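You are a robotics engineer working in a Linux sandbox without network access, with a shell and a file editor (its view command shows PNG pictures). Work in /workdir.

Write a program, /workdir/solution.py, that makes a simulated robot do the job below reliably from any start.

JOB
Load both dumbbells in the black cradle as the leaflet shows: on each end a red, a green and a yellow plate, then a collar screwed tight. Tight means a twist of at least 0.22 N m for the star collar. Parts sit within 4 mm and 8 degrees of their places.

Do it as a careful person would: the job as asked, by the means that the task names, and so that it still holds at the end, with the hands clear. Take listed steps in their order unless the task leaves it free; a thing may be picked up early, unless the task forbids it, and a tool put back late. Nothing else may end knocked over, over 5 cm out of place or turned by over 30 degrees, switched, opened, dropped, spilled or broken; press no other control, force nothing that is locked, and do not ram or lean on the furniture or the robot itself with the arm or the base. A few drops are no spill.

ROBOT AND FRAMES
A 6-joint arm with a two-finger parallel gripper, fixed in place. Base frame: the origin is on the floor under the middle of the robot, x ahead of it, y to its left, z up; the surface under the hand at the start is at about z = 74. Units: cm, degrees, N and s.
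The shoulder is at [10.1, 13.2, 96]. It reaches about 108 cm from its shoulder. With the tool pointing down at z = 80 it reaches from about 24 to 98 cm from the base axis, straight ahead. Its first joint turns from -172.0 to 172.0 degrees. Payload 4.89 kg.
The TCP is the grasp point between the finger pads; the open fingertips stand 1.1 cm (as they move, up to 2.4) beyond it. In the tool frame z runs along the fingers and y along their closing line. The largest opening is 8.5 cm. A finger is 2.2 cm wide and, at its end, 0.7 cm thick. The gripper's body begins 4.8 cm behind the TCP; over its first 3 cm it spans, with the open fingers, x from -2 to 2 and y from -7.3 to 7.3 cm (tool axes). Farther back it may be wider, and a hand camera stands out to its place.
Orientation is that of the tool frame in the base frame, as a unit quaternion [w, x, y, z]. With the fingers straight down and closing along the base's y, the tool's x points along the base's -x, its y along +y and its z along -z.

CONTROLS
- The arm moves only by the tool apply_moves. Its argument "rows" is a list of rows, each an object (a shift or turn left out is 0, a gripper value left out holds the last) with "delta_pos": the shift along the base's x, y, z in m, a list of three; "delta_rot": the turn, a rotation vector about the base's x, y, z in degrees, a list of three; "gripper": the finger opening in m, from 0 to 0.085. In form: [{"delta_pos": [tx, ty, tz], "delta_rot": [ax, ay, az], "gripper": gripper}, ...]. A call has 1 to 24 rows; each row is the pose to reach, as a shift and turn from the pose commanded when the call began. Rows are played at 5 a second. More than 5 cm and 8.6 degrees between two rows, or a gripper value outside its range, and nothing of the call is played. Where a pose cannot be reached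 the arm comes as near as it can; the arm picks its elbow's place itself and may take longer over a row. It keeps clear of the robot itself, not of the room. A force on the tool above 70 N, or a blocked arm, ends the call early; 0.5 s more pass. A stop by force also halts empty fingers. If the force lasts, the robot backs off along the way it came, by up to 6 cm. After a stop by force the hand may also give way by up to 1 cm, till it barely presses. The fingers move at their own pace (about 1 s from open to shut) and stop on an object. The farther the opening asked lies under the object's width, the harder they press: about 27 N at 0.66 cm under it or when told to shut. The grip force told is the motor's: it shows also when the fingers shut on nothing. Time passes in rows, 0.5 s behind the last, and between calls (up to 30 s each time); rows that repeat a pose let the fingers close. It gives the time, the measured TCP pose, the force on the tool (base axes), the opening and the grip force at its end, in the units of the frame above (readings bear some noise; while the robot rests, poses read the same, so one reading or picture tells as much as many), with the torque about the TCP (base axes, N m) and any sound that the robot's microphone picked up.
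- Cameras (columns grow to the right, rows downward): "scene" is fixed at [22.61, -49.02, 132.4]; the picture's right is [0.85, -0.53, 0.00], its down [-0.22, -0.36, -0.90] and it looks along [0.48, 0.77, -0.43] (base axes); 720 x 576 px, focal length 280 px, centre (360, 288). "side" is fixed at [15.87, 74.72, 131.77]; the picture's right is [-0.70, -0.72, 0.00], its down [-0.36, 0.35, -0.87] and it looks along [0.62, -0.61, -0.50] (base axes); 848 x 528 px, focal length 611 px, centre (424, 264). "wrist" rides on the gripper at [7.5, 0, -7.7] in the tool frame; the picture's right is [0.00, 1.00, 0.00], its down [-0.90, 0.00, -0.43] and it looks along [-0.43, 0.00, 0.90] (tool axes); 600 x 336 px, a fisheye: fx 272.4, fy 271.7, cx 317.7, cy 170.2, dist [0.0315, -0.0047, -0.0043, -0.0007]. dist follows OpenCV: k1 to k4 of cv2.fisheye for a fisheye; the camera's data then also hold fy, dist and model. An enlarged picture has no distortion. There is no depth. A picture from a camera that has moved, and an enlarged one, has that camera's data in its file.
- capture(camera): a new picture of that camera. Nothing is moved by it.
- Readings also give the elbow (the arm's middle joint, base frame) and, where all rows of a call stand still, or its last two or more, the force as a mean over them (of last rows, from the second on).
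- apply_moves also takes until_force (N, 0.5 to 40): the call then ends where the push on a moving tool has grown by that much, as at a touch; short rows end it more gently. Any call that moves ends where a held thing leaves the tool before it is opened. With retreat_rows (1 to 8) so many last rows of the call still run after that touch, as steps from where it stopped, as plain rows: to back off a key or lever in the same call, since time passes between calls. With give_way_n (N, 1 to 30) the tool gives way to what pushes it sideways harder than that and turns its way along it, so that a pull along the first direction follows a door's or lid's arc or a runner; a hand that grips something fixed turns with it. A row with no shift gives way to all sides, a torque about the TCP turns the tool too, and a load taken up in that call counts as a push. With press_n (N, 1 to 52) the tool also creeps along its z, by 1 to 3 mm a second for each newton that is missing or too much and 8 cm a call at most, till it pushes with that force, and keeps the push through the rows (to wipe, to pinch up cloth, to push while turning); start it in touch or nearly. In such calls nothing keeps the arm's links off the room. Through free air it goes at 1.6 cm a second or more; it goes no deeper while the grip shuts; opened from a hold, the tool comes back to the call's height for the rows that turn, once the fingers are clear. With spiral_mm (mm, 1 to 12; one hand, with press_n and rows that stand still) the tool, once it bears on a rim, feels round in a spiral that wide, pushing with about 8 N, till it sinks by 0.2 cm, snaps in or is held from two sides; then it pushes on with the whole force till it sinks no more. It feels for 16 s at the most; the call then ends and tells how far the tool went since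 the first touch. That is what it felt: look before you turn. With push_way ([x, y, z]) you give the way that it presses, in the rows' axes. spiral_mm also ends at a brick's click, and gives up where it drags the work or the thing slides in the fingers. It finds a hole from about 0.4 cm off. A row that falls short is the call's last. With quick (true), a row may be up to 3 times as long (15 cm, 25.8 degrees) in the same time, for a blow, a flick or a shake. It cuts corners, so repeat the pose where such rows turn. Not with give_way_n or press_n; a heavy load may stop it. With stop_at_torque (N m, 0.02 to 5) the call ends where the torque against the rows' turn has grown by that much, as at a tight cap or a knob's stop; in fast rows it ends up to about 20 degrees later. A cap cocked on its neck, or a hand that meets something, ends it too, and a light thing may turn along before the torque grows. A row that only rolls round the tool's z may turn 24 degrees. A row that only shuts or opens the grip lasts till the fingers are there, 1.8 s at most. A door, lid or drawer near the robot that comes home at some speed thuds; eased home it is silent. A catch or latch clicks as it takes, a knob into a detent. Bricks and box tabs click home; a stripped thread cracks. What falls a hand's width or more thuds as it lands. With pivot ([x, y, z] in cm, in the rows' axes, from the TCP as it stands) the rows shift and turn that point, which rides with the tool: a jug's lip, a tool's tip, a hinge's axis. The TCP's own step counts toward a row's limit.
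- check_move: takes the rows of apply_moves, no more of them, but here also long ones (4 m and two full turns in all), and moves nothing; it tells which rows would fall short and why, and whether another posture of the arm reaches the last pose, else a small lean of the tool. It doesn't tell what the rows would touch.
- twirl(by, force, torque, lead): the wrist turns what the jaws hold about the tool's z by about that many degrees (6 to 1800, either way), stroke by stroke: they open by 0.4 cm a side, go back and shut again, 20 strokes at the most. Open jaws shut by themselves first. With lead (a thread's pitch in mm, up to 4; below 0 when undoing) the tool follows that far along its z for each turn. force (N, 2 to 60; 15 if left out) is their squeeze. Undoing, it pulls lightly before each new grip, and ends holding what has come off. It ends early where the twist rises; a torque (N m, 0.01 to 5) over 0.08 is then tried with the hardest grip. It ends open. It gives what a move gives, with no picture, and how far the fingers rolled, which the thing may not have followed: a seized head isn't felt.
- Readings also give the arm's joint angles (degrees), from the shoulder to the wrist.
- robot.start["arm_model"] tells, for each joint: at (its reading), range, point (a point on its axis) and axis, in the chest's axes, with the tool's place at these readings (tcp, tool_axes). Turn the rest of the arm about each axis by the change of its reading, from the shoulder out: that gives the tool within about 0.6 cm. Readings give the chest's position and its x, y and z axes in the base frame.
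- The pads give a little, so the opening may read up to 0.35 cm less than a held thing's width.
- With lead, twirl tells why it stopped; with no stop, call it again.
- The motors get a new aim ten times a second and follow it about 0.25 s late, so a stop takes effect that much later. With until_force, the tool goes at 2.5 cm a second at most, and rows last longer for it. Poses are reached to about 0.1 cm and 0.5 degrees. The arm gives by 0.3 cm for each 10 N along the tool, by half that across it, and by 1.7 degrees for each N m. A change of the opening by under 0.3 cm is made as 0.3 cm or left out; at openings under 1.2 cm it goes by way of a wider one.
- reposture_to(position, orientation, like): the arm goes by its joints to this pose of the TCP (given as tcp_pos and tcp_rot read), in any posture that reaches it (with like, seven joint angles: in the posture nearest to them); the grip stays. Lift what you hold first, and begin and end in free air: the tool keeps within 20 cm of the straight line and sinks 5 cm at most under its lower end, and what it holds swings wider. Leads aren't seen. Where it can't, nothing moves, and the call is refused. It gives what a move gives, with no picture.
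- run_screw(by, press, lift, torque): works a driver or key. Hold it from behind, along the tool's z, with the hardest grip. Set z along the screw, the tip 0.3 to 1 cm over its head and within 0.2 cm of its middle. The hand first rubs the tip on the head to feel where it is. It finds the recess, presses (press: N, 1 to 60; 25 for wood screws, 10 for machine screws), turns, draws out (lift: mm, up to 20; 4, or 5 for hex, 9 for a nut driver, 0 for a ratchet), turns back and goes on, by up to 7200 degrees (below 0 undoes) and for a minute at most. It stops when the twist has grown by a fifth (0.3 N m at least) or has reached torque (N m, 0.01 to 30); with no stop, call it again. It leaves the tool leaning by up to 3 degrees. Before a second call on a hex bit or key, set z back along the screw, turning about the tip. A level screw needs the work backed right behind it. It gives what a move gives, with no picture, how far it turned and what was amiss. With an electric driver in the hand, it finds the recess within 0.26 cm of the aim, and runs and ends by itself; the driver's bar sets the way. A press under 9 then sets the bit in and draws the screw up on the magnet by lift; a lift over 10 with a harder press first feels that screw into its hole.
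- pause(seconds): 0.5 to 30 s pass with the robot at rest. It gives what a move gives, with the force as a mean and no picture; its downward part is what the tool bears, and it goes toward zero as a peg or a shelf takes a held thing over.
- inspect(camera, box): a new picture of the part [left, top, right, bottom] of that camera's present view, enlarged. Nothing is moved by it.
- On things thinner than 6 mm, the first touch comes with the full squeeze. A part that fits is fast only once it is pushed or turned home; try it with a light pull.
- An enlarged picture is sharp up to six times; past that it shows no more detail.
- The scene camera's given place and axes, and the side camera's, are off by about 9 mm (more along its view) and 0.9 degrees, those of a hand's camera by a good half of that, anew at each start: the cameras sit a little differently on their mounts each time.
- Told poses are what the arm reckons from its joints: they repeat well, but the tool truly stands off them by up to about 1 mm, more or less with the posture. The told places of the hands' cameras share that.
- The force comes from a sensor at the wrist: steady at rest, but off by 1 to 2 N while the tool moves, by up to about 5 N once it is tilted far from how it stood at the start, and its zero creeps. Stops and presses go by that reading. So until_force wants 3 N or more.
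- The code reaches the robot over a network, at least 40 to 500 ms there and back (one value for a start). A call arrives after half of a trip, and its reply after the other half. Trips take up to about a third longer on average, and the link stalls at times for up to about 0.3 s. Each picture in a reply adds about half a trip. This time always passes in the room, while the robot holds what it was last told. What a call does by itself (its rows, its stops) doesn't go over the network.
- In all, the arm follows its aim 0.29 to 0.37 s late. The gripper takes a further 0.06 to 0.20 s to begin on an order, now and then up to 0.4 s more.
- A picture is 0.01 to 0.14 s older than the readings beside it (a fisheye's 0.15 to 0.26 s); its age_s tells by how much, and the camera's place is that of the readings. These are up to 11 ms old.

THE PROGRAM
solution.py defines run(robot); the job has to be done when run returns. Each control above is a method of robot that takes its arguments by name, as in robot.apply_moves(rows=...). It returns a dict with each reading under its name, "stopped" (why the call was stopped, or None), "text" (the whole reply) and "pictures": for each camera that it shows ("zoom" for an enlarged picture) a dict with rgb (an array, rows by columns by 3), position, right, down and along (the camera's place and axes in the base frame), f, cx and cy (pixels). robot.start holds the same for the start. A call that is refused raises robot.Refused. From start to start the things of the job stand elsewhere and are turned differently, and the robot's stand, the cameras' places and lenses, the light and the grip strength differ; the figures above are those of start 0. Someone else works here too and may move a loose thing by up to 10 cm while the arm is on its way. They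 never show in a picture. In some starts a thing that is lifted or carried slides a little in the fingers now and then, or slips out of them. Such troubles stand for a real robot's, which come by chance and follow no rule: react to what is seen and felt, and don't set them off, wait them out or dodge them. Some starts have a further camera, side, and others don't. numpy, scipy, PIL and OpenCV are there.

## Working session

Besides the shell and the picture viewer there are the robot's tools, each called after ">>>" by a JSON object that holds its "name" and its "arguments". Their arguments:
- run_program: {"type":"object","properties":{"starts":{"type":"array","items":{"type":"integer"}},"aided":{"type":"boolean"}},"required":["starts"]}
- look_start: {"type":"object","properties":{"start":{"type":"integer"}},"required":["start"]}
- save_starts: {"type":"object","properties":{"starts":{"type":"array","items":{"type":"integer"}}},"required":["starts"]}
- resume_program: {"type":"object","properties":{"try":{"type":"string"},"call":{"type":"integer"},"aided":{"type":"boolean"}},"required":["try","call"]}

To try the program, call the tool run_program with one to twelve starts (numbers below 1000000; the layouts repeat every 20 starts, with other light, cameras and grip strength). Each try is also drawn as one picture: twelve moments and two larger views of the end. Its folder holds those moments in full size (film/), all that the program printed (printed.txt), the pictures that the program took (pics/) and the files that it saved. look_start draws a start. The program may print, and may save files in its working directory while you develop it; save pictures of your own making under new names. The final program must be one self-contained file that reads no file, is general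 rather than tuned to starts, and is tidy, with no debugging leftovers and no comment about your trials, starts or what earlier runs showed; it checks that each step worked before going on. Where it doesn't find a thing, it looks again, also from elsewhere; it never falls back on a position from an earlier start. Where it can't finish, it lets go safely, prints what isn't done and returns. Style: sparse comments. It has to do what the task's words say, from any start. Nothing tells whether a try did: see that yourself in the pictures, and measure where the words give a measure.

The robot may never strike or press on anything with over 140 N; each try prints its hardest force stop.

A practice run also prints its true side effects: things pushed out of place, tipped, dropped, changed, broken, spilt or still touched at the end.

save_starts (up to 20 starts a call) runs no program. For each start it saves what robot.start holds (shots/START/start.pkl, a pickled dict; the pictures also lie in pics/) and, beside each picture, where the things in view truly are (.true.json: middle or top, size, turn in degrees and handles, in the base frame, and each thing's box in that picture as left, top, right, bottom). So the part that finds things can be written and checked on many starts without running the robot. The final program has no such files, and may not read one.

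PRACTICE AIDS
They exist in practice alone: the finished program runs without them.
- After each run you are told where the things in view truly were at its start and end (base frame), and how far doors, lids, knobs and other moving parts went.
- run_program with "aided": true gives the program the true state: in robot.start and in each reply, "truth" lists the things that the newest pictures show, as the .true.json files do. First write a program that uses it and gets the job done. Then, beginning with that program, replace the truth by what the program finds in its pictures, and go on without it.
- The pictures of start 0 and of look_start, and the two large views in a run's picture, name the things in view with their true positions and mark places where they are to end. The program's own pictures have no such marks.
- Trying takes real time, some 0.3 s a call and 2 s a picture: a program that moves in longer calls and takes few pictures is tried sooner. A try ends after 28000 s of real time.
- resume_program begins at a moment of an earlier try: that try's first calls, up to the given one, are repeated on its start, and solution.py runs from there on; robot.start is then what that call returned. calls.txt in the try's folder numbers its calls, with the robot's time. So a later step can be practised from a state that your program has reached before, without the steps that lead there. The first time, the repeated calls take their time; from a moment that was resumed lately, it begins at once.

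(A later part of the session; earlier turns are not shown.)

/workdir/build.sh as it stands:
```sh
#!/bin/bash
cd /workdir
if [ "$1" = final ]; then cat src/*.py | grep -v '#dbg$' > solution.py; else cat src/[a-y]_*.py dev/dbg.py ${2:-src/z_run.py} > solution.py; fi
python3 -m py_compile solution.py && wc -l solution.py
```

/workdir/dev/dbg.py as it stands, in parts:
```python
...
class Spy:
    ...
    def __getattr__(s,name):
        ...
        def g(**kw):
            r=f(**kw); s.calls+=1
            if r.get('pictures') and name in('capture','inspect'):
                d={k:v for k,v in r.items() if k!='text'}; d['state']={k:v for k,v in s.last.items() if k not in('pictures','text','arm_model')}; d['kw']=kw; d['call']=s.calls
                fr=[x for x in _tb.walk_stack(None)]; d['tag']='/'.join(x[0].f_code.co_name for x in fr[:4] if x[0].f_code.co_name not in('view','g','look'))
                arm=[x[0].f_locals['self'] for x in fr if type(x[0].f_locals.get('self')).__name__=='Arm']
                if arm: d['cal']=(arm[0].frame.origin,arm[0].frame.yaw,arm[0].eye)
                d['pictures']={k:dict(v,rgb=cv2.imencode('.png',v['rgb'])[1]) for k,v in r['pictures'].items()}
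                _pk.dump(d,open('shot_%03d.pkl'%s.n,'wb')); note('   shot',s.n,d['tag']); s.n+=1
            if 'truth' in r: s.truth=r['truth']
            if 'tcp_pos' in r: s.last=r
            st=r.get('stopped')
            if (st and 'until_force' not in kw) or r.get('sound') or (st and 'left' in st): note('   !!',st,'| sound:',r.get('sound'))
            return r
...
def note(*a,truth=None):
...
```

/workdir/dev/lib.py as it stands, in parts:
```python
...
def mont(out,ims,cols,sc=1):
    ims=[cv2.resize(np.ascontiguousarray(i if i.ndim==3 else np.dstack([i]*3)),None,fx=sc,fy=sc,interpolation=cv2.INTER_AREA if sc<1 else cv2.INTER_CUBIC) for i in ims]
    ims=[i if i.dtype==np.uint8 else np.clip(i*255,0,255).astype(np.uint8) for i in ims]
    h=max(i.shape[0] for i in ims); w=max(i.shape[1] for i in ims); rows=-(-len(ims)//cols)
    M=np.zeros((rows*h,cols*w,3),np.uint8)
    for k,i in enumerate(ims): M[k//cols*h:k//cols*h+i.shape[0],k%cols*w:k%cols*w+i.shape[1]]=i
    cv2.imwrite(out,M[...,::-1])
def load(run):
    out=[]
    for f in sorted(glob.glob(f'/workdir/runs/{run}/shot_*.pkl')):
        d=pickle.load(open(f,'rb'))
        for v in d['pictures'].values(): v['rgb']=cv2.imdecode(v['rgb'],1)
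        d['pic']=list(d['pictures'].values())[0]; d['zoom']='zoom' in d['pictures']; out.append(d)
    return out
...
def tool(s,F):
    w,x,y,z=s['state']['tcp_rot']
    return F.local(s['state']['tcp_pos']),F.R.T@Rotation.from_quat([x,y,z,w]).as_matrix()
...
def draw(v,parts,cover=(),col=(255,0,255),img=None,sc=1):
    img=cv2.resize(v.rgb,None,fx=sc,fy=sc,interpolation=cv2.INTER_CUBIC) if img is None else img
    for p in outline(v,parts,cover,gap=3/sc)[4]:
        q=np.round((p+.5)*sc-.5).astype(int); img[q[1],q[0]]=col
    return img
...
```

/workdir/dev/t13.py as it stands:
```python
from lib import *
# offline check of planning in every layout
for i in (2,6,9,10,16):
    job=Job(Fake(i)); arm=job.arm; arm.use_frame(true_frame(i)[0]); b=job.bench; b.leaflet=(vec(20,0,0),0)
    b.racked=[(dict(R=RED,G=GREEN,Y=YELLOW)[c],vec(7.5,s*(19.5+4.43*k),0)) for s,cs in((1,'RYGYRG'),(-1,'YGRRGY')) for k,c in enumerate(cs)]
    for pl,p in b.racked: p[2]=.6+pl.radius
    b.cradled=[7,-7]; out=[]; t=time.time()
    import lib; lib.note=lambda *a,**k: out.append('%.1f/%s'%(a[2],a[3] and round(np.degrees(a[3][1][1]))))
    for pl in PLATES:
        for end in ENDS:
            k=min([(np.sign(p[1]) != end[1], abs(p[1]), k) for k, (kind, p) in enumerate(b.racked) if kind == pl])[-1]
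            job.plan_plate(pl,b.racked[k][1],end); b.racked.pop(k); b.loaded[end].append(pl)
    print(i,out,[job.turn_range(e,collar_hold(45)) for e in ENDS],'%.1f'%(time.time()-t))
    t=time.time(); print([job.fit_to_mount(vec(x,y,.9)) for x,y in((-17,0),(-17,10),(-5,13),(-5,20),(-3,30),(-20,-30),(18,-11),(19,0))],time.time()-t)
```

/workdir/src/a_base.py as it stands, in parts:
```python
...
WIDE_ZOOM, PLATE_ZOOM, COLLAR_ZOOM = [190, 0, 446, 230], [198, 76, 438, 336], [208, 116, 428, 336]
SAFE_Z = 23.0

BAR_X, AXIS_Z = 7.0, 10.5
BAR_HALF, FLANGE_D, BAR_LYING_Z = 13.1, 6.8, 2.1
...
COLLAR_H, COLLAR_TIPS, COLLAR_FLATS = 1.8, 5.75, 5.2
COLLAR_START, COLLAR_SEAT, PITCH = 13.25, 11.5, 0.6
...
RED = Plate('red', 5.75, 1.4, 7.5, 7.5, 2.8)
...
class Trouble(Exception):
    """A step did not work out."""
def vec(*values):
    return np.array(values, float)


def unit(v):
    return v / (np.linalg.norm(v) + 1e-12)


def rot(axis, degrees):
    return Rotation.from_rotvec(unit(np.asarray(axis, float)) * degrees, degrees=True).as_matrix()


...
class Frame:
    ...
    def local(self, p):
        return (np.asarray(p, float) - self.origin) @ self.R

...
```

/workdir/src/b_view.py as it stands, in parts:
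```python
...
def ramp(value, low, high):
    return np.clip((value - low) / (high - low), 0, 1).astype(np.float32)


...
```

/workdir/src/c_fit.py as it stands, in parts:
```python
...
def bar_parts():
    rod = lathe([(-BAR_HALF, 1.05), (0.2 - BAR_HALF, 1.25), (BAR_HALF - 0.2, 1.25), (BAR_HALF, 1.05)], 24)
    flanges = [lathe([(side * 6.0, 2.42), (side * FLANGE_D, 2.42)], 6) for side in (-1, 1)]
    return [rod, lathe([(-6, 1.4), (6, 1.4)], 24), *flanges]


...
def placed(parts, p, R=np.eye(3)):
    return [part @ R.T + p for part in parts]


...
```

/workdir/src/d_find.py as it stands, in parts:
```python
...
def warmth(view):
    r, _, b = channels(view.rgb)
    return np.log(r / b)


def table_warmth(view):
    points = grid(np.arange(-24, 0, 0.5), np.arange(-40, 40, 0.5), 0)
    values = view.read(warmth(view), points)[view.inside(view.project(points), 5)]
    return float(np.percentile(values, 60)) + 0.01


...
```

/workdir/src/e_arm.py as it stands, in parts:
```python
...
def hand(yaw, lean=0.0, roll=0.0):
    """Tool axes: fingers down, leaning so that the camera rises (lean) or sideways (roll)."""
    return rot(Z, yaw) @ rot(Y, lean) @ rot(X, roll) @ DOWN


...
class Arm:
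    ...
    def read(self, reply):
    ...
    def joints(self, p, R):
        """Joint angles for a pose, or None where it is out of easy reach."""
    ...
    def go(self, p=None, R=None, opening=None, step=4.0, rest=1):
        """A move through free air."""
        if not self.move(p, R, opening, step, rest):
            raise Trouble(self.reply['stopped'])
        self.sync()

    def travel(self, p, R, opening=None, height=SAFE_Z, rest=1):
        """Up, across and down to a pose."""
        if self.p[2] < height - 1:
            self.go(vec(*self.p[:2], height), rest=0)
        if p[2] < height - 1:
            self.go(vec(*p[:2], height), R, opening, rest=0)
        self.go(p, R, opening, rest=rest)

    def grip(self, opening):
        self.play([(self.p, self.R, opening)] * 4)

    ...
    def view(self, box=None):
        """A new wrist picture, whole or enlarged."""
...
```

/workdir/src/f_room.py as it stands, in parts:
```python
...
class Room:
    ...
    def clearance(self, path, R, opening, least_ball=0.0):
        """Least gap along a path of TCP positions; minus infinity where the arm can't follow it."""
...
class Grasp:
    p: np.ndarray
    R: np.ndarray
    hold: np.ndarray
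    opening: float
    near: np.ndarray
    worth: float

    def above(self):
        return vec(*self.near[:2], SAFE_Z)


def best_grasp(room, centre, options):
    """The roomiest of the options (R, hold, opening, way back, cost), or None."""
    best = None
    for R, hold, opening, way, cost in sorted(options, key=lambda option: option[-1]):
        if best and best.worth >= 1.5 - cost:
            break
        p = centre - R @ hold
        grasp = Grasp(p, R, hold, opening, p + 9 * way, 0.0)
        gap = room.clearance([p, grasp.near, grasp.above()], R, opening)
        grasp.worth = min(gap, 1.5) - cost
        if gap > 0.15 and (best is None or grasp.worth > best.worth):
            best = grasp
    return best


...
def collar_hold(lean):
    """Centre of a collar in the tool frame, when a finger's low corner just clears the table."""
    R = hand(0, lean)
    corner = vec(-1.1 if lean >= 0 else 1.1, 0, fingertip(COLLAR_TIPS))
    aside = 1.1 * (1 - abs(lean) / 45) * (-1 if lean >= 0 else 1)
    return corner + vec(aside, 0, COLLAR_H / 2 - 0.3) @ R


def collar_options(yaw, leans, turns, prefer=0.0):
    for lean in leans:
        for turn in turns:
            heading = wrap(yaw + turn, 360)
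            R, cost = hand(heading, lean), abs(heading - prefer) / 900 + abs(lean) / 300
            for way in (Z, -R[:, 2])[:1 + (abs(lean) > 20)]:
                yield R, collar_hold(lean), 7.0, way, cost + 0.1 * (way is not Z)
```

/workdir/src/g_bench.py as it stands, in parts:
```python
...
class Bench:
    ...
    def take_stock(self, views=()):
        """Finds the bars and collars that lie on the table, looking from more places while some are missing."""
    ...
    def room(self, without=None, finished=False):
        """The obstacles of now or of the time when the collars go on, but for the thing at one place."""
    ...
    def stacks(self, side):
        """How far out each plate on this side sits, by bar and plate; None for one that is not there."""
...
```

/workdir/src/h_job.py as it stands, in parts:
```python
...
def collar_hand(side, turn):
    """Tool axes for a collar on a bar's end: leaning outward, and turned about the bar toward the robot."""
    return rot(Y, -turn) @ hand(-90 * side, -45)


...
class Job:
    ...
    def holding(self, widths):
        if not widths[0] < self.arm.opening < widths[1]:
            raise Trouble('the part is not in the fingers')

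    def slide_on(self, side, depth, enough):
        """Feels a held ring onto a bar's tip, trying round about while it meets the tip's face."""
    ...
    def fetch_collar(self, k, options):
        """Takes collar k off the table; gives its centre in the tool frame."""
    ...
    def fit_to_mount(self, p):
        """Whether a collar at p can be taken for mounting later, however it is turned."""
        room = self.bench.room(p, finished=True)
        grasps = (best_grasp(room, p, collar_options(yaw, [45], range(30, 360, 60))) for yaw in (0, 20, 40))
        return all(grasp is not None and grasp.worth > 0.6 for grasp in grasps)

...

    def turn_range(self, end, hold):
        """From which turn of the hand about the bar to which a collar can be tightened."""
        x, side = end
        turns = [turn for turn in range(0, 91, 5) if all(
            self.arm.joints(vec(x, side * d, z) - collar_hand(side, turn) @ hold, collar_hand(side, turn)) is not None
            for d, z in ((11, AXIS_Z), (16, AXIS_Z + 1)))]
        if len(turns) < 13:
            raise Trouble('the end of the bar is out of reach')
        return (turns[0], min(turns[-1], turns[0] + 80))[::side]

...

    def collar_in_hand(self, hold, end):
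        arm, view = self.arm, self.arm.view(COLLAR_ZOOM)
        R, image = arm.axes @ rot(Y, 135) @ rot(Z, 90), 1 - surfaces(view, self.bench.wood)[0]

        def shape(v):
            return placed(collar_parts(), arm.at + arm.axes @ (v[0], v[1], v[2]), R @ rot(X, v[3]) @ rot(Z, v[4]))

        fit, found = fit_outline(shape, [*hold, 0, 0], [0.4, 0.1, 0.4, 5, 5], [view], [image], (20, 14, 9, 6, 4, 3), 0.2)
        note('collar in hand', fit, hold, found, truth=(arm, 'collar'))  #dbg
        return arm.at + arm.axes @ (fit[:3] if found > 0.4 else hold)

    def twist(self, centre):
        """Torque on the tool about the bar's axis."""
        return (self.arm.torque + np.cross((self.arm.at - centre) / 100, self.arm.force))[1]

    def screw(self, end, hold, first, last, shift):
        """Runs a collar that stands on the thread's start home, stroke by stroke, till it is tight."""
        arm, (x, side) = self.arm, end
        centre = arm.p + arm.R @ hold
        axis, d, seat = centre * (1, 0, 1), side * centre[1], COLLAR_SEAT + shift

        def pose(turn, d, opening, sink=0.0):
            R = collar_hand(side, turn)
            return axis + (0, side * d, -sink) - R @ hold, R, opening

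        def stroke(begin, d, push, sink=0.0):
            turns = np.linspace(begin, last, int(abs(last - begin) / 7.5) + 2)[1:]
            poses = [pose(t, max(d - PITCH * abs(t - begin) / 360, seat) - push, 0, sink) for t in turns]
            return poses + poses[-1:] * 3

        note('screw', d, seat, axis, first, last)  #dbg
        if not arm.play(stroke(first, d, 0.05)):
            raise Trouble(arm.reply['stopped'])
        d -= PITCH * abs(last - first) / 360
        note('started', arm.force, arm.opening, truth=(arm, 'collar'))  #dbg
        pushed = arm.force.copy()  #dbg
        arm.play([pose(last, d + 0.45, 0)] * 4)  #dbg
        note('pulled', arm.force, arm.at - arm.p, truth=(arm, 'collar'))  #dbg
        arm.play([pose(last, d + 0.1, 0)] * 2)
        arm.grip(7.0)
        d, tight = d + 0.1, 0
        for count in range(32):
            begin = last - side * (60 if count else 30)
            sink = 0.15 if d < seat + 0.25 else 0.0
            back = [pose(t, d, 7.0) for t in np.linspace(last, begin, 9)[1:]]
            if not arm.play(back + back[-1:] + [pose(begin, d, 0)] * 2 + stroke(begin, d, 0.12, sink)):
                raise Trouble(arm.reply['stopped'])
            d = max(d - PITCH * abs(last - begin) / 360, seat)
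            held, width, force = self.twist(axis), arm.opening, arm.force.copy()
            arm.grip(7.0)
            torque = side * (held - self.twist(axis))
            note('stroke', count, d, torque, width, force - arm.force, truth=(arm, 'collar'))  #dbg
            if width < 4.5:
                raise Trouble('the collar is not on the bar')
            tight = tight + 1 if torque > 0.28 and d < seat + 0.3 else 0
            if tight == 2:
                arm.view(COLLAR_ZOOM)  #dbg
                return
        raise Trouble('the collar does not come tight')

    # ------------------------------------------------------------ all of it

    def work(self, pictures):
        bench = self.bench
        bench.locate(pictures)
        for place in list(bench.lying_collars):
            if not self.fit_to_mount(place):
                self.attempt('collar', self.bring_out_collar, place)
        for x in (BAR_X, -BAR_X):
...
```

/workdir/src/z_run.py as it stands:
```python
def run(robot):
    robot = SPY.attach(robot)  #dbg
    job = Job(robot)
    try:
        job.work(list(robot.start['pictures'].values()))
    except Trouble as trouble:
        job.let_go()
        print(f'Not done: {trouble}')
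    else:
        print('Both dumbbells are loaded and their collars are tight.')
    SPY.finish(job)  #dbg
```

```bash
cd /workdir && python3 - <<'E'
def sub(p,a,b):
    s=open(p).read(); assert a in s,(p,a); open(p,'w').write(s.replace(a,b))
def between(p,a,b,new):
    s=open(p).read(); i=s.index(a); j=s.index(b,i); open(p,'w').write(s[:i]+new+s[j:])
sub('src/a_base.py',"SAFE_Z = 23.0\n","SAFE_Z, COLLAR_LEAN = 23.0, 55.0\n")
between('src/e_arm.py',"    def travel(self","    def grip(self",'''    def overhead(self, p, R, height=SAFE_Z):
        """The point above p, drawn in toward the robot as far as reach demands."""
        inward = unit((self.frame.local(self.kinematics.points[0]) - p) * (1, 1, 0))
        for pull in range(0, 13, 2):
            point = vec(*p[:2], max(height, p[2])) + pull * inward
            if self.joints(point, R) is not None:
                break
        return point

    def travel(self, p, R, opening=None, height=SAFE_Z, rest=1):
        """Up, across and down to a pose."""
        if self.p[2] < height - 1:
            self.go(self.overhead(self.p, self.R, height), rest=0)
        if p[2] < height - 1:
            self.go(self.overhead(p, R, height), R, opening, rest=0)
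        self.go(p, R, opening, rest=rest)

''')
sub('src/f_room.py','''    worth: float

    def above(self):
        return vec(*self.near[:2], SAFE_Z)
''','''    worth: float
''')
sub('src/f_room.py',"grasp.above()]","room.arm.overhead(grasp.near, R)]")
sub('src/f_room.py',"abs(lean) / 300","abs(lean) / 300 * (len(leans) > 1)")
sub('src/f_room.py',"yield R, collar_hold(lean), 7.0, way, cost + 0.1 * (way is not Z)","yield R, collar_hold(lean), 7.0, way, cost + 0.1 * (way is not Z)")
sub('src/h_job.py',"hand(-90 * side, -45)","hand(-90 * side, COLLAR_LEAN - 90)")
s=open('src/h_job.py').read().replace("[45], range","[COLLAR_LEAN], range").replace("rot(Y, 135)","rot(Y, 180 - COLLAR_LEAN)"); open('src/h_job.py','w').write(s)
between('src/h_job.py',"    def turn_range","    def collar_in_hand",'''    def turn_range(self, end):
        """From which turn of the hand about the bar to which there is room to tighten a collar."""
        (x, side), room, hold, runs = end, self.bench.room(finished=True), collar_hold(COLLAR_LEAN), [[]]
        for turn in np.arange(-30, 81, 2.5):
            R = collar_hand(side, turn)
            if room.clearance([vec(x, side * d, AXIS_Z) - R @ hold for d in (11.2, 15)], R, 7.0, 0.6) > 0.2:
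                runs[-1].append(turn)
            else:
                runs.append([])
        turns = max(runs, key=len)
        if len(turns) < 10:
            raise Trouble('the end of the bar is out of reach')
        low = max(turns[0], min(-10, turns[-1] - 75))
        return (low, min(turns[-1], low + 75))[::side]

    def mount_collar(self, end):
        arm, bench, (x, side) = self.arm, self.bench, end
        stack = bench.stacks(side)
        shift = stack[x, RED] - RED.seat
        if not bench.lying_collars:
            bench.take_stock()
        if not bench.lying_collars:
            raise Trouble('no collar was found')
        first, last = self.turn_range(end)
        k = int(np.argmax([side * p[1] for p in bench.lying_collars]))
        hold = self.fetch_collar(k, lambda yaw: collar_options(yaw, [COLLAR_LEAN], range(30, 360, 60), -90 * side))
        R, over = collar_hand(side, first), collar_hand(side, np.clip(25, *sorted((first, last))))
        goal = vec(x, side * (shift + BAR_HALF + 0.6 + COLLAR_H / 2), AXIS_Z)
        arm.travel(goal + side * 1.5 * Y - over @ hold, over)
        arm.go(goal - R @ hold, R, rest=2)
        centre = self.collar_in_hand(hold, end)
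        hold = (centre - arm.at) @ arm.axes
        arm.go(arm.p + goal - centre)
        self.holding((4.8, 6.1))
        self.slide_on(side, 2.0, 0.95)
        self.screw(end, hold, first, last, shift)
        bench.tight.append(end)
        arm.go(goal + side * Y - over @ hold, over, step=1)
        bench.stacks(side)

''')
between('src/h_job.py',"    def screw(self","    # ------------------------------------------------------------ all of it",'''    def screw(self, end, hold, first, last, shift):
        """Runs a collar that stands on the thread's start home, stroke by stroke, till it is tight."""
        arm, (x, side) = self.arm, end
        centre = arm.p + arm.R @ hold
        axis, d, seat = centre * (1, 0, 1), side * centre[1], COLLAR_SEAT + shift

        def pose(turn, d, opening, sink=0.0):
            R = collar_hand(side, turn)
            return axis + (0, side * d, -sink) - R @ hold, R, opening

        def arc(a, b):
            return np.linspace(a, b, int(abs(b - a) / 7.6) + 2)[1:]

        def play(poses):
            if not arm.play(poses + poses[-1:] * 2):
                raise Trouble(arm.reply['stopped'])

        def stroke(begin, d, push):
            return [pose(t, max(d - PITCH * abs(t - begin) / 360, seat) - push, 0) for t in arc(begin, last)]

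        note('screw', d, seat, axis, first, last)  #dbg
        play(stroke(first, d, 0.05))
        d -= PITCH * abs(last - first) / 360
        note('started', arm.force, arm.opening, truth=(arm, 'collar'))  #dbg
        play([pose(last, d + 0.45, 0)])  #dbg
        note('pulled', arm.force, arm.at - arm.p, truth=(arm, 'collar'))  #dbg
        d += 0.1
        play([pose(last, d, 0)])
        arm.grip(7.0)
        hold = collar_hold(COLLAR_LEAN)
        full = last - side * min(abs(last - first), 60)
        for count in range(80):
            begin = full if count else last - side * 30
            if d > seat:
                play([pose(t, d, 7.0) for t in (*arc(last, begin), begin)] + [pose(begin, d, 0)] * 2 + stroke(begin, d, 0.12))
                d -= PITCH * abs(last - begin) / 360
                held, width, force = self.twist(axis), arm.opening, arm.force.copy()
                arm.grip(7.0)
                note('stroke', count, d, side * (held - self.twist(axis)), width, force - arm.force, truth=(arm, 'collar'))  #dbg
                if width < 4.5:
                    raise Trouble('the collar is not on the bar')
                continue
            turns, unloaded, torques = arc(begin, last), [], []
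            for turn in turns[::-1]:
                play([pose(turn, seat, 7.0)])
                unloaded.insert(0, self.twist(axis))
            play([pose(begin, seat, 7.0)] * 2 + [pose(begin, seat, 0)])
            for turn, zero in zip(turns, unloaded):
                play([pose(turn, seat - 0.1, 0, 0.15)])
                torques.append(side * (self.twist(axis) - zero))
                note('   ', turn, torques[-1], arm.opening, arm.force, truth=(arm, 'collar'))  #dbg
                if len(torques) > 2 and min(torques[-3:]) > 0.28:
                    arm.grip(7.0)
                    arm.view(COLLAR_ZOOM)  #dbg
                    return
            arm.grip(7.0)
            d -= PITCH * abs(last - begin) / 360
            if d < seat - 0.9:
                break
        raise Trouble('the collar does not come tight')

''')
E
grep -n "T_y\|axis torque" runs/010_start0/printed.txt | tail -12; grep -n "phi" runs/010_start0/printed.txt | tail -6 | cut -c1-200; cd dev; python3 t13.py
```

```text
160:     axis torque -0.41 held centre [85.86 -4.41 84.65] None
163:     axis torque -0.62 held centre [85.9  -4.39 84.69] None
166:     axis torque -0.51 held centre [85.94 -4.38 84.69] None
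169:     axis torque -0.56 held centre [85.95 -4.37 84.69] None
172:     axis torque -0.62 held centre [86.   -4.39 84.68] None
175:     axis torque -0.32 held centre [85.79 -4.36 84.6 ] None
178:     axis torque -0.34 held centre [85.8  -4.37 84.62] None
181:     axis torque -0.48 held centre [85.84 -4.38 84.69] None
184:     axis torque -0.61 held centre [85.87 -4.39 84.71] None
187:     axis torque -0.48 held centre [85.91 -4.4  84.72] None
190:     axis torque -0.56 held centre [85.95 -4.4  84.74] None
193:     axis torque -0.69 held centre [85.98 -4.42 84.74] None
177:  phi 50 t=630.5 pos [85.36, -5.91, 85.0] err [-0.19  0.38  0.13] rerr [-0.2 -0.4  0.2] F [-1.8, 1.4, 4.7] T [-0.1, -0.36, -0.41] w 5.21 gf 26.4 stop None
180:  phi 40 t=632.2 pos [85.47, -5.92, 85.14] err [-0.16  0.37  0.19] rerr [-0.1 -0.4  0.3] F [-3.3, 2.7, 6.4] T [-0.11, -0.49, -0.35] w 5.21 gf 26.4 stop None
183:  phi 30 t=633.9 pos [85.58, -5.93, 85.21] err [-0.13  0.36  0.21] rerr [ 0.  -0.9  0.3] F [-0.2, -0.1, 5.9] T [-0.07, -0.63, -0.27] w 5.21 gf 26.6 stop None
186:  phi 20 t=635.6 pos [85.71, -5.94, 85.26] err [-0.09  0.35  0.21] rerr [ 0.1 -0.4  0.3] F [-0.1, 0.4, 6.6] T [-0.03, -0.5, -0.26] w 5.21 gf 25.9 stop None
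189:  phi 10 t=637.3 pos [85.85, -5.94, 85.31] err [-0.05  0.35  0.24] rerr [-0.  -0.6  0.3] F [2.5, -1.1, 5.3] T [-0.11, -0.59, -0.23] w 5.21 gf 26.4 stop None
192:  phi 0 t=639.0 pos [85.98, -5.96, 85.32] err [-0.02  0.33  0.24] rerr [ 0.  -0.6  0.3] F [1.1, -0.5, 7.0] T [-0.19, -0.7, -0.45] w 5.17 gf 25.9 stop NoneTraceback (most recent call last):
  File "/workdir/dev/t13.py", line 13, in <module>
    print(i,out,[job.turn_range(e,collar_hold(45)) for e in ENDS],'%.1f'%(time.time()-t))
                 ~~~~~~~~~~~~~~^^^^^^^^^^^^^^^^^^^
TypeError: Job.turn_range() takes 2 positional arguments but 3 were given
```

```bash
cd /workdir/dev; sed -i 's/job.turn_range(e,collar_hold(45))/tuple(map(float,job.turn_range(e)))/' t13.py; python3 t13.py
```

```text
2 ['0.5/-12', '0.5/-12', '0.5/-12', '0.5/-12', '0.5/-12', '0.5/-12', '0.5/-12', '0.5/-12', '0.5/-12', '0.5/-12', '0.5/-12', '0.5/-12'] [(-30.0, 45.0), (-10.0, 65.0), (65.0, -10.0), (47.5, -27.5)] 1.6
[False, True, False, True, True, True, False, False] 1.8290274143218994
6 ['0.5/-12', '0.5/-17', '0.5/-12', '0.5/-12', '0.5/-12', '0.5/-22', '0.5/-12', '0.5/-12', '0.5/-12', '0.5/-12', '0.5/-12', '0.5/-12'] [(0.0, 42.5), (-10.0, 65.0), (67.5, -2.5), (65.0, -10.0)] 1.6
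[True, True, False, True, True, True, False, False] 2.819692850112915
9 ['0.5/-12', '0.5/-22', '0.5/-12', '0.5/-12', '0.5/-12', '0.5/-27', '0.5/-12', '0.5/-12', '0.5/-12', '0.5/-12', '0.5/-12', '0.5/-12'] [(5.0, 40.0), (-10.0, 65.0), (67.5, -7.5), (65.0, -10.0)] 1.5
[True, True, False, True, True, True, False, False] 3.0159590244293213
10 ['0.5/-12', '0.5/-12', '0.5/-12', '0.5/-12', '0.5/-12', '0.5/-12', '0.5/-12', '0.5/-12', '0.5/-12', '0.5/-12', '0.5/-12', '0.5/-12'] [(-30.0, 45.0), (-10.0, 65.0), (65.0, -10.0), (65.0, -10.0)] 1.5
[False, True, False, True, True, True, False, False] 2.486067056655884
16 ['0.5/-12', '0.5/-12', '0.5/-12', '0.5/-12', '0.5/-12', '0.5/-12', '0.5/-12', '0.5/-12', '0.5/-12', '0.5/-12', '0.5/-12', '0.5/-12'] [(-22.5, 52.5), (-10.0, 65.0), (65.0, -10.0), (52.5, -22.5)] 1.6
[True, True, False, True, True, True, False, False] 2.062652826309204
```

```bash
cd /workdir && ./build.sh
```

```text
1400 solution.py
```

>>> {"name": "run_program", "arguments": {"starts": [5,9], "aided": true}}

```text
start 5: the program ran to its end; ended at 142 s after 64 calls; force stops 0; side effects: none; picture: runs/012_start5/film.png
truly, at the start (base frame, cm): dumbbell bar middle [62.5, 31.8, 76.1], turned -176.0 degrees; large red plate middle [81.5, 39.1, 80.3], turned 0.0 degrees; medium green plate middle [81.5, 43.5, 79.6], turned 0.0 degrees; small yellow plate middle [81.5, 34.7, 78.6], turned 0.0 degrees; large red plate middle [81.5, 21.5, 80.3], turned 0.0 degrees; medium green plate middle [81.5, 30.3, 79.6], turned 0.0 degrees; small yellow plate middle [81.5, 25.9, 78.6], turned 0.0 degrees; dumbbell bar middle [54.9, -25.4, 76.1], turned 92.0 degrees; large red plate middle [81.5, -26.3, 80.3], turned 0.0 degrees; medium green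 plate middle [81.5, -21.9, 79.6], turned 0.0 degrees; small yellow plate middle [81.5, -17.5, 78.6], turned 0.0 degrees; large red plate middle [81.5, -30.7, 80.3], turned 0.0 degrees; medium green plate middle [81.5, -35.1, 79.6], turned 0.0 degrees; small yellow plate middle [81.5, -39.5, 78.6], turned 0.0 degrees; star collar middle [62.7, -11.4, 74.9], turned 175.0 degrees; star collar middle [71.0, 20.9, 74.9], turned -86.0 degrees
truly, at the end (base frame, cm): dumbbell bar middle [62.5, 31.8, 76.1], turned -176.0 degrees; large red plate middle [81.5, 39.1, 80.3], turned 0.0 degrees; medium green plate middle [81.5, 43.5, 79.6], turned 0.0 degrees; small yellow plate middle [81.5, 34.7, 78.6], turned 0.0 degrees; large red plate middle [81.5, 21.5, 80.3], turned 0.0 degrees; medium green plate middle [81.5, 30.3, 79.6], turned 0.0 degrees; small yellow plate middle [81.5, 25.9, 78.6], turned 0.0 degrees; dumbbell bar middle [54.9, -25.4, 76.1], turned 92.0 degrees; large red plate middle [81.5, -26.3, 80.3], turned 0.0 degrees; medium green plate middle [81.5, -21.9, 79.6], turned 0.0 degrees; small yellow plate middle [81.5, -17.5, 78.6], turned 0.0 degrees; large red plate middle [81.5, -30.7, 80.3], turned 0.0 degrees; medium green plate middle [81.5, -35.1, 79.6], turned 0.0 degrees; small yellow plate middle [81.5, -39.5, 78.6], turned 0.0 degrees; star collar middle [62.7, -11.4, 74.9], turned 175.0 degrees; star collar middle [71.0, 20.9, 74.9], turned -86.0 degrees
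Not done: bar: the bar is not where it was

start 9: the program ran to its end; ended at 223 s after 101 calls; force stops 0; side effects: none; picture: runs/012_start9/film.png
truly, at the start (base frame, cm): dumbbell bar middle [67.1, 33.1, 76.1], turned 176.0 degrees; large red plate middle [91.5, 44.1, 80.3], turned 0.0 degrees; medium green plate middle [91.5, 48.5, 79.6], turned 0.0 degrees; small yellow plate middle [91.5, 39.7, 78.6], turned 0.0 degrees; large red plate middle [91.5, 26.5, 80.3], turned 0.0 degrees; medium green plate middle [91.5, 35.3, 79.6], turned 0.0 degrees; small yellow plate middle [91.5, 30.9, 78.6], turned 0.0 degrees; dumbbell bar middle [74.3, -16.3, 76.1], turned 72.0 degrees; large red plate middle [91.5, -21.3, 80.3], turned 0.0 degrees; medium green plate middle [91.5, -16.9, 79.6], turned 0.0 degrees; small yellow plate middle [91.5, -12.5, 78.6], turned 0.0 degrees; large red plate middle [91.5, -25.7, 80.3], turned 0.0 degrees; medium green plate middle [91.5, -30.1, 79.6], turned 0.0 degrees; small yellow plate middle [91.5, -34.5, 78.6], turned 0.0 degrees; star collar middle [102.3, -3.9, 74.9], turned -83.0 degrees; star collar middle [82.9, 18.3, 74.9], turned -177.0 degrees
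truly, at the end (base frame, cm): dumbbell bar middle [67.1, 33.1, 76.1], turned 176.0 degrees; large red plate middle [91.5, 44.1, 80.3], turned 0.0 degrees; medium green plate middle [91.5, 48.5, 79.6], turned 0.0 degrees; small yellow plate middle [91.5, 39.7, 78.6], turned 0.0 degrees; large red plate middle [91.5, 26.5, 80.3], turned 0.0 degrees; medium green plate middle [91.5, 35.3, 79.6], turned 0.0 degrees; small yellow plate middle [91.5, 30.9, 78.6], turned 0.0 degrees; dumbbell bar middle [74.3, -16.3, 76.1], turned 72.0 degrees; large red plate middle [91.5, -21.3, 80.3], turned 0.0 degrees; medium green plate middle [91.5, -16.9, 79.6], turned 0.0 degrees; small yellow plate middle [91.5, -12.5, 78.6], turned 0.0 degrees; large red plate middle [91.5, -25.7, 80.3], turned 0.0 degrees; medium green plate middle [91.5, -30.1, 79.6], turned 0.0 degrees; small yellow plate middle [91.5, -34.5, 78.6], turned 0.0 degrees; star collar middle [69.1, -8.0, 74.9], turned -91.0 degrees; star collar middle [74.1, 21.1, 74.9], turned -150.0 degrees
Not done: bar: the bar is not where it was
```

```bash
cd /workdir; grep -v shot runs/012_start9/log.txt | cut -c1-330 | head -40; grep -v shot runs/012_start5/log.txt | cut -c1-200 | sed -n 4,8p
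```

```text
  12   24.5 calibrated [84.18 7.13 74.03] 0.01 [-0.03 0.02 -0.00 0.14 0.45 0.12] 0.98
  22   41.0 calibrated [84.19 7.13 74.03] 0.10 [-0.06 0.01 0.00 0.14 0.52 0.05] 0.98
  22   41.0 stock ((0.93 [-9.50 -23.00 2.10] -14.00) (0.92 [-17.00 26.00 2.10] -6.00)) ((1.00 [-17.25 7.25 0.90]) (0.99 [18.25 -11.00 0.90]) (0.99 [-1.00 11.25 0.90]) (0.71 [-21.75 -22.50 0.90])) ([25.00 -6.25 0.00] 2.00) ((red -28.50) (red -33.00) (green -23.75) (green -37.50) (yellow -19.50) (yellow -41.75) (red 19.50) (red 37
  22   41.0 STEP collar ([18.25 -11.00 0.90])
  24   53.2 collar [18.31 -11.02 0.90] -22.55 0.60 0.29
  24   53.2 grasp [17.96 -11.06 2.52] (7.45 [0.00 -0.49 0.00]) [0.00 0.00 9.00] 1.33
  28   59.9 collar again [18.17 -11.04 0.90] -21.99 0.54 0.28
  31   69.3 take 0.17 5.81 [-0.75 -0.14 1.34]
  40   88.6 set down [-15.00 -15.00 0.90] 2.09 [0.05 -0.04 0.06]
  42   92.5 STEP collar ([-1.00 11.25 0.90])
  45  100.9 collar [-1.09 11.25 0.90] 3.34 0.82 0.24
  45  100.9 grasp [-1.09 11.25 2.23] (-86.66 [0.00 0.00 -0.00]) [0.00 0.00 9.00] 0.97
  48  108.9 collar again [-1.18 11.16 0.90] 2.87 0.71 0.26
  51  118.1 take 0.28 5.81 [0.34 -0.09 0.40]
  60  136.6 set down [-10.00 14.00 0.90] 0.82 [0.04 0.01 -0.00]
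  62  140.7 STEP bar (7.00)
  65  146.1 bar [-9.62 -23.41 2.10] -13.31 0.46
  65  146.1 TROUBLE bar the bar is not where it was
  67  150.8 STEP bar (7.00)
  75  166.0 stock ((0.93 [-9.50 -23.00 2.10] -14.00) (0.92 [-16.75 27.00 2.10] -6.00)) ((1.00 [-17.25 7.25 0.90]) (1.00 [-15.00 -15.00 0.90]) (1.00 [-9.75 14.25 0.90]) (0.71 [-21.75 -22.50 0.90])) ([25.00 -6.25 0.00] 2.00) ((red -28.50) (red -33.00) (green -23.75) (green -37.50) (yellow -19.50) (yellow -41.75) (red 19.50) (red 3
  77  171.7 bar [-9.63 -23.37 2.10] -13.22 0.52
  77  171.7 grasp [-9.63 -23.37 2.85] (76.78 [0.00 0.00 0.00]) 5.50 1.50
  80  179.2 bar again [-9.66 -23.16 2.10] -13.71 0.35
  80  179.2 TROUBLE bar the bar has been moved
  83  185.3 STEP bar (7.00)
  85  189.4 bar [-9.66 -23.35 2.10] -12.95 0.45
  85  189.4 TROUBLE bar the bar is not where it was
  87  194.1 STEP bar (7.00)
  95  209.5 stock ((0.93 [-9.50 -23.00 2.10] -14.00) (0.92 [-16.75 26.75 2.10] -6.00)) ((1.00 [-17.25 7.25 0.90]) (0.99 [-9.75 14.25 0.90]) (0.99 [-15.00 -15.00 0.90]) (0.71 [-21.75 -22.50 0.90])) ([25.00 -6.25 0.00] 2.00) ((red -28.50) (red -33.00) (green -23.75) (green -37.50) (yellow -19.50) (yellow -41.75) (red 19.50) (red 3
  97  215.0 bar [-9.57 -23.41 2.10] -13.64 0.48
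  97  215.0 TROUBLE bar the bar is not where it was
 101  223.2 END
  22   42.7 STEP bar (7.00)
  24   50.7 bar [-11.40 29.88 2.10] 1.25 0.46
  24   50.7 TROUBLE bar the bar is not where it was
  26   55.7 STEP bar (7.00)
  34   74.5 stock ((0.96 [-11.50 29.75 2.10] 2.00) (0.90 [-19.00 -28.00 2.10] 2.00)) ((1.00 [-3.00 18.75 0.90]) (1.00 [-17.50 9.75 0.90]) (1.00 [-11.25 -13.25 0.90]) (0.98 [-8.00 -29.50 0.90])) ([16.7
```

```bash
cd /workdir/dev && cat >> lib.py <<'E'
def shot(run,n):
    d=pickle.load(open(f'/workdir/runs/{run}/shot_{n:03d}.pkl','rb'))
    for v in d['pictures'].values(): v['rgb']=cv2.imdecode(v['rgb'],1)
    d['pic']=list(d['pictures'].values())[0]; F=Frame(*d['cal'][:2]); d['F']=F; d['view']=view(d,F,d['cal'][2]); d['at'],d['axes']=tool(d,F); return d
def shots(run,tag):
    return [int(l.split()[3]) for l in open(f'/workdir/runs/{run}/log.txt') if ' shot ' in l and tag in l]
def wood_of(run): return table_warmth(shot(run,10)['view'])
E
grep shot ../runs/012_start9/log.txt | awk '{printf "%s:%s ", $4,$5}' | cut -c1-1200; cat > t16.py <<'E'
from lib import *
run='012_start9'; wood=wood_of(run); ims=[]
for n,p,yaw in ((21,(-9.63,-23.37,2.1),-13.2),(22,(-9.66,-23.16,2.1),-13.7)):
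    v=shot(run,n)['view']; im=ramp(warmth(v),wood-.4,wood+.03)
    ims+=[draw(v,placed(bar_parts(),p,rot(Z,yaw)),v.fingers,sc=2)[:,200:1050],cv2.resize(im,None,fx=2,fy=2)[:,200:1050]]
mont('../pics/m.png',ims,2,1)
E
python3 t16.py
```

```text
0:locate/work/run/<module> 1:locate/work/run/<module> 2:locate/work/run/<module> 3:locate/work/run/<module> 4:locate/work/run/<module> 5:locate/work/run/<module> 6:locate/work/run/<module> 7:locate/work/run/<module> 8:work/run/<module>/_run_code 9:locate/work/run/<module> 10:work/run/<module>/_run_code 11:locate/work/run/<module> 12:fetch_collar/bring_out_collar/attempt/work 13:bring_out_collar/attempt/work/run 14:fetch_collar/bring_out_collar/attempt/work 15:bring_out_collar/attempt/work/run 16:cradle_bar/attempt/work/run 17:take_stock/cradle_bar/attempt/work 18:take_stock/cradle_bar/attempt/work 19:take_stock/cradle_bar/attempt/work 20:take_stock/cradle_bar/attempt/work 21:cradle_bar/attempt/work/run 22:attempt/work/run/<module> 23:cradle_bar/attempt/work/run 24:take_stock/cradle_bar/attempt/work 25:take_stock/cradle_bar/attempt/work 26:take_stock/cradle_bar/attempt/work 27:take_stock/cradle_bar/attempt/work 28:cradle_bar/attempt/work/run Traceback (most recent call last):
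  File "/workdir/dev/t16.py", line 2, in <module>
    run='012_start9'; wood=wood_of(run); ims=[]
                           ~~~~~~~^^^^^
  File "/workdir/dev/lib.py", line 46, in wood_of
    def wood_of(run): return table_warmth(shot(run,10)['view'])
                                          ~~~~^^^^^^^^
  File "/workdir/dev/lib.py", line 43, in shot
    d['pic']=list(d['pictures'].values())[0]; F=Frame(*d['cal'][:2]); d['F']=F; d['view']=view(d,F,d['cal'][2]); d['at'],d['axes']=tool(d,F); return d
                                                       ~^^^^^^^
KeyError: 'cal'
```

View /workdir/pics/m.png

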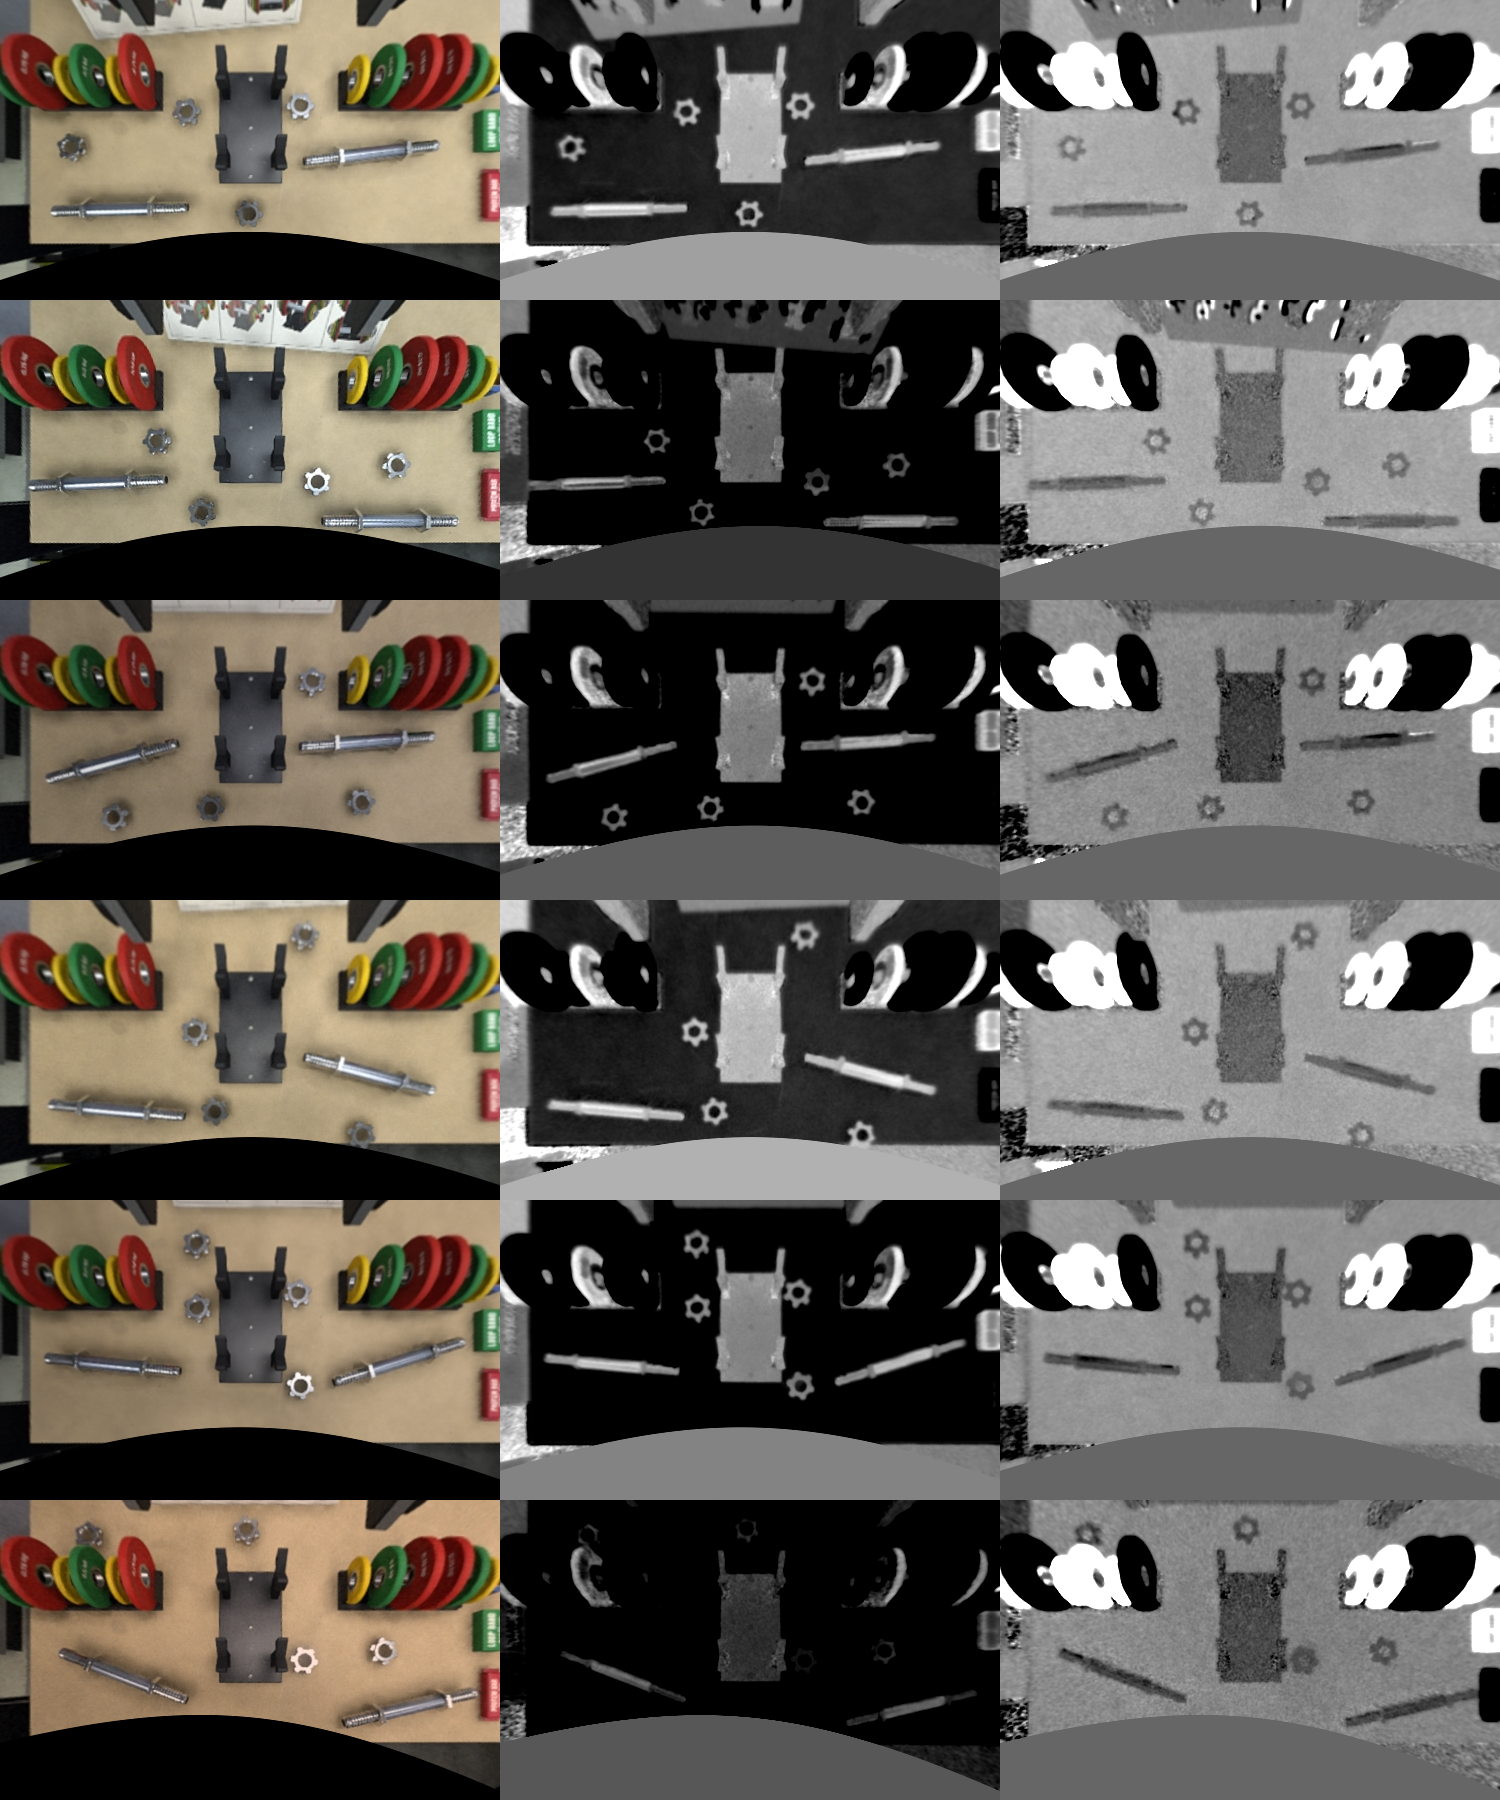

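```bash
cd /workdir/dev && sed -i 's/_tb.walk_stack(None)/_tb.walk_stack(__import__("sys")._getframe())/; s/for x in fr\[:4\]/for x in fr[:5]/' dbg.py && python3 - <<'E'
s=open('lib.py').read()
s=s.replace("    d['pic']=list(d['pictures'].values())[0]; F=","""    if 'cal' not in d:
        l=[l for l in open(f'/workdir/runs/{run}/log.txt') if 'calibrated' in l][-1].replace('[','').replace(']','').split()[3:]; l=np.array(l,float); d['cal']=(l[:3],l[3],l[4:10])
    d['pic']=list(d['pictures'].values())[0]; F=""")
open('lib.py','w').write(s)
E
python3 t16.py && echo ok
```

```text
ok
```

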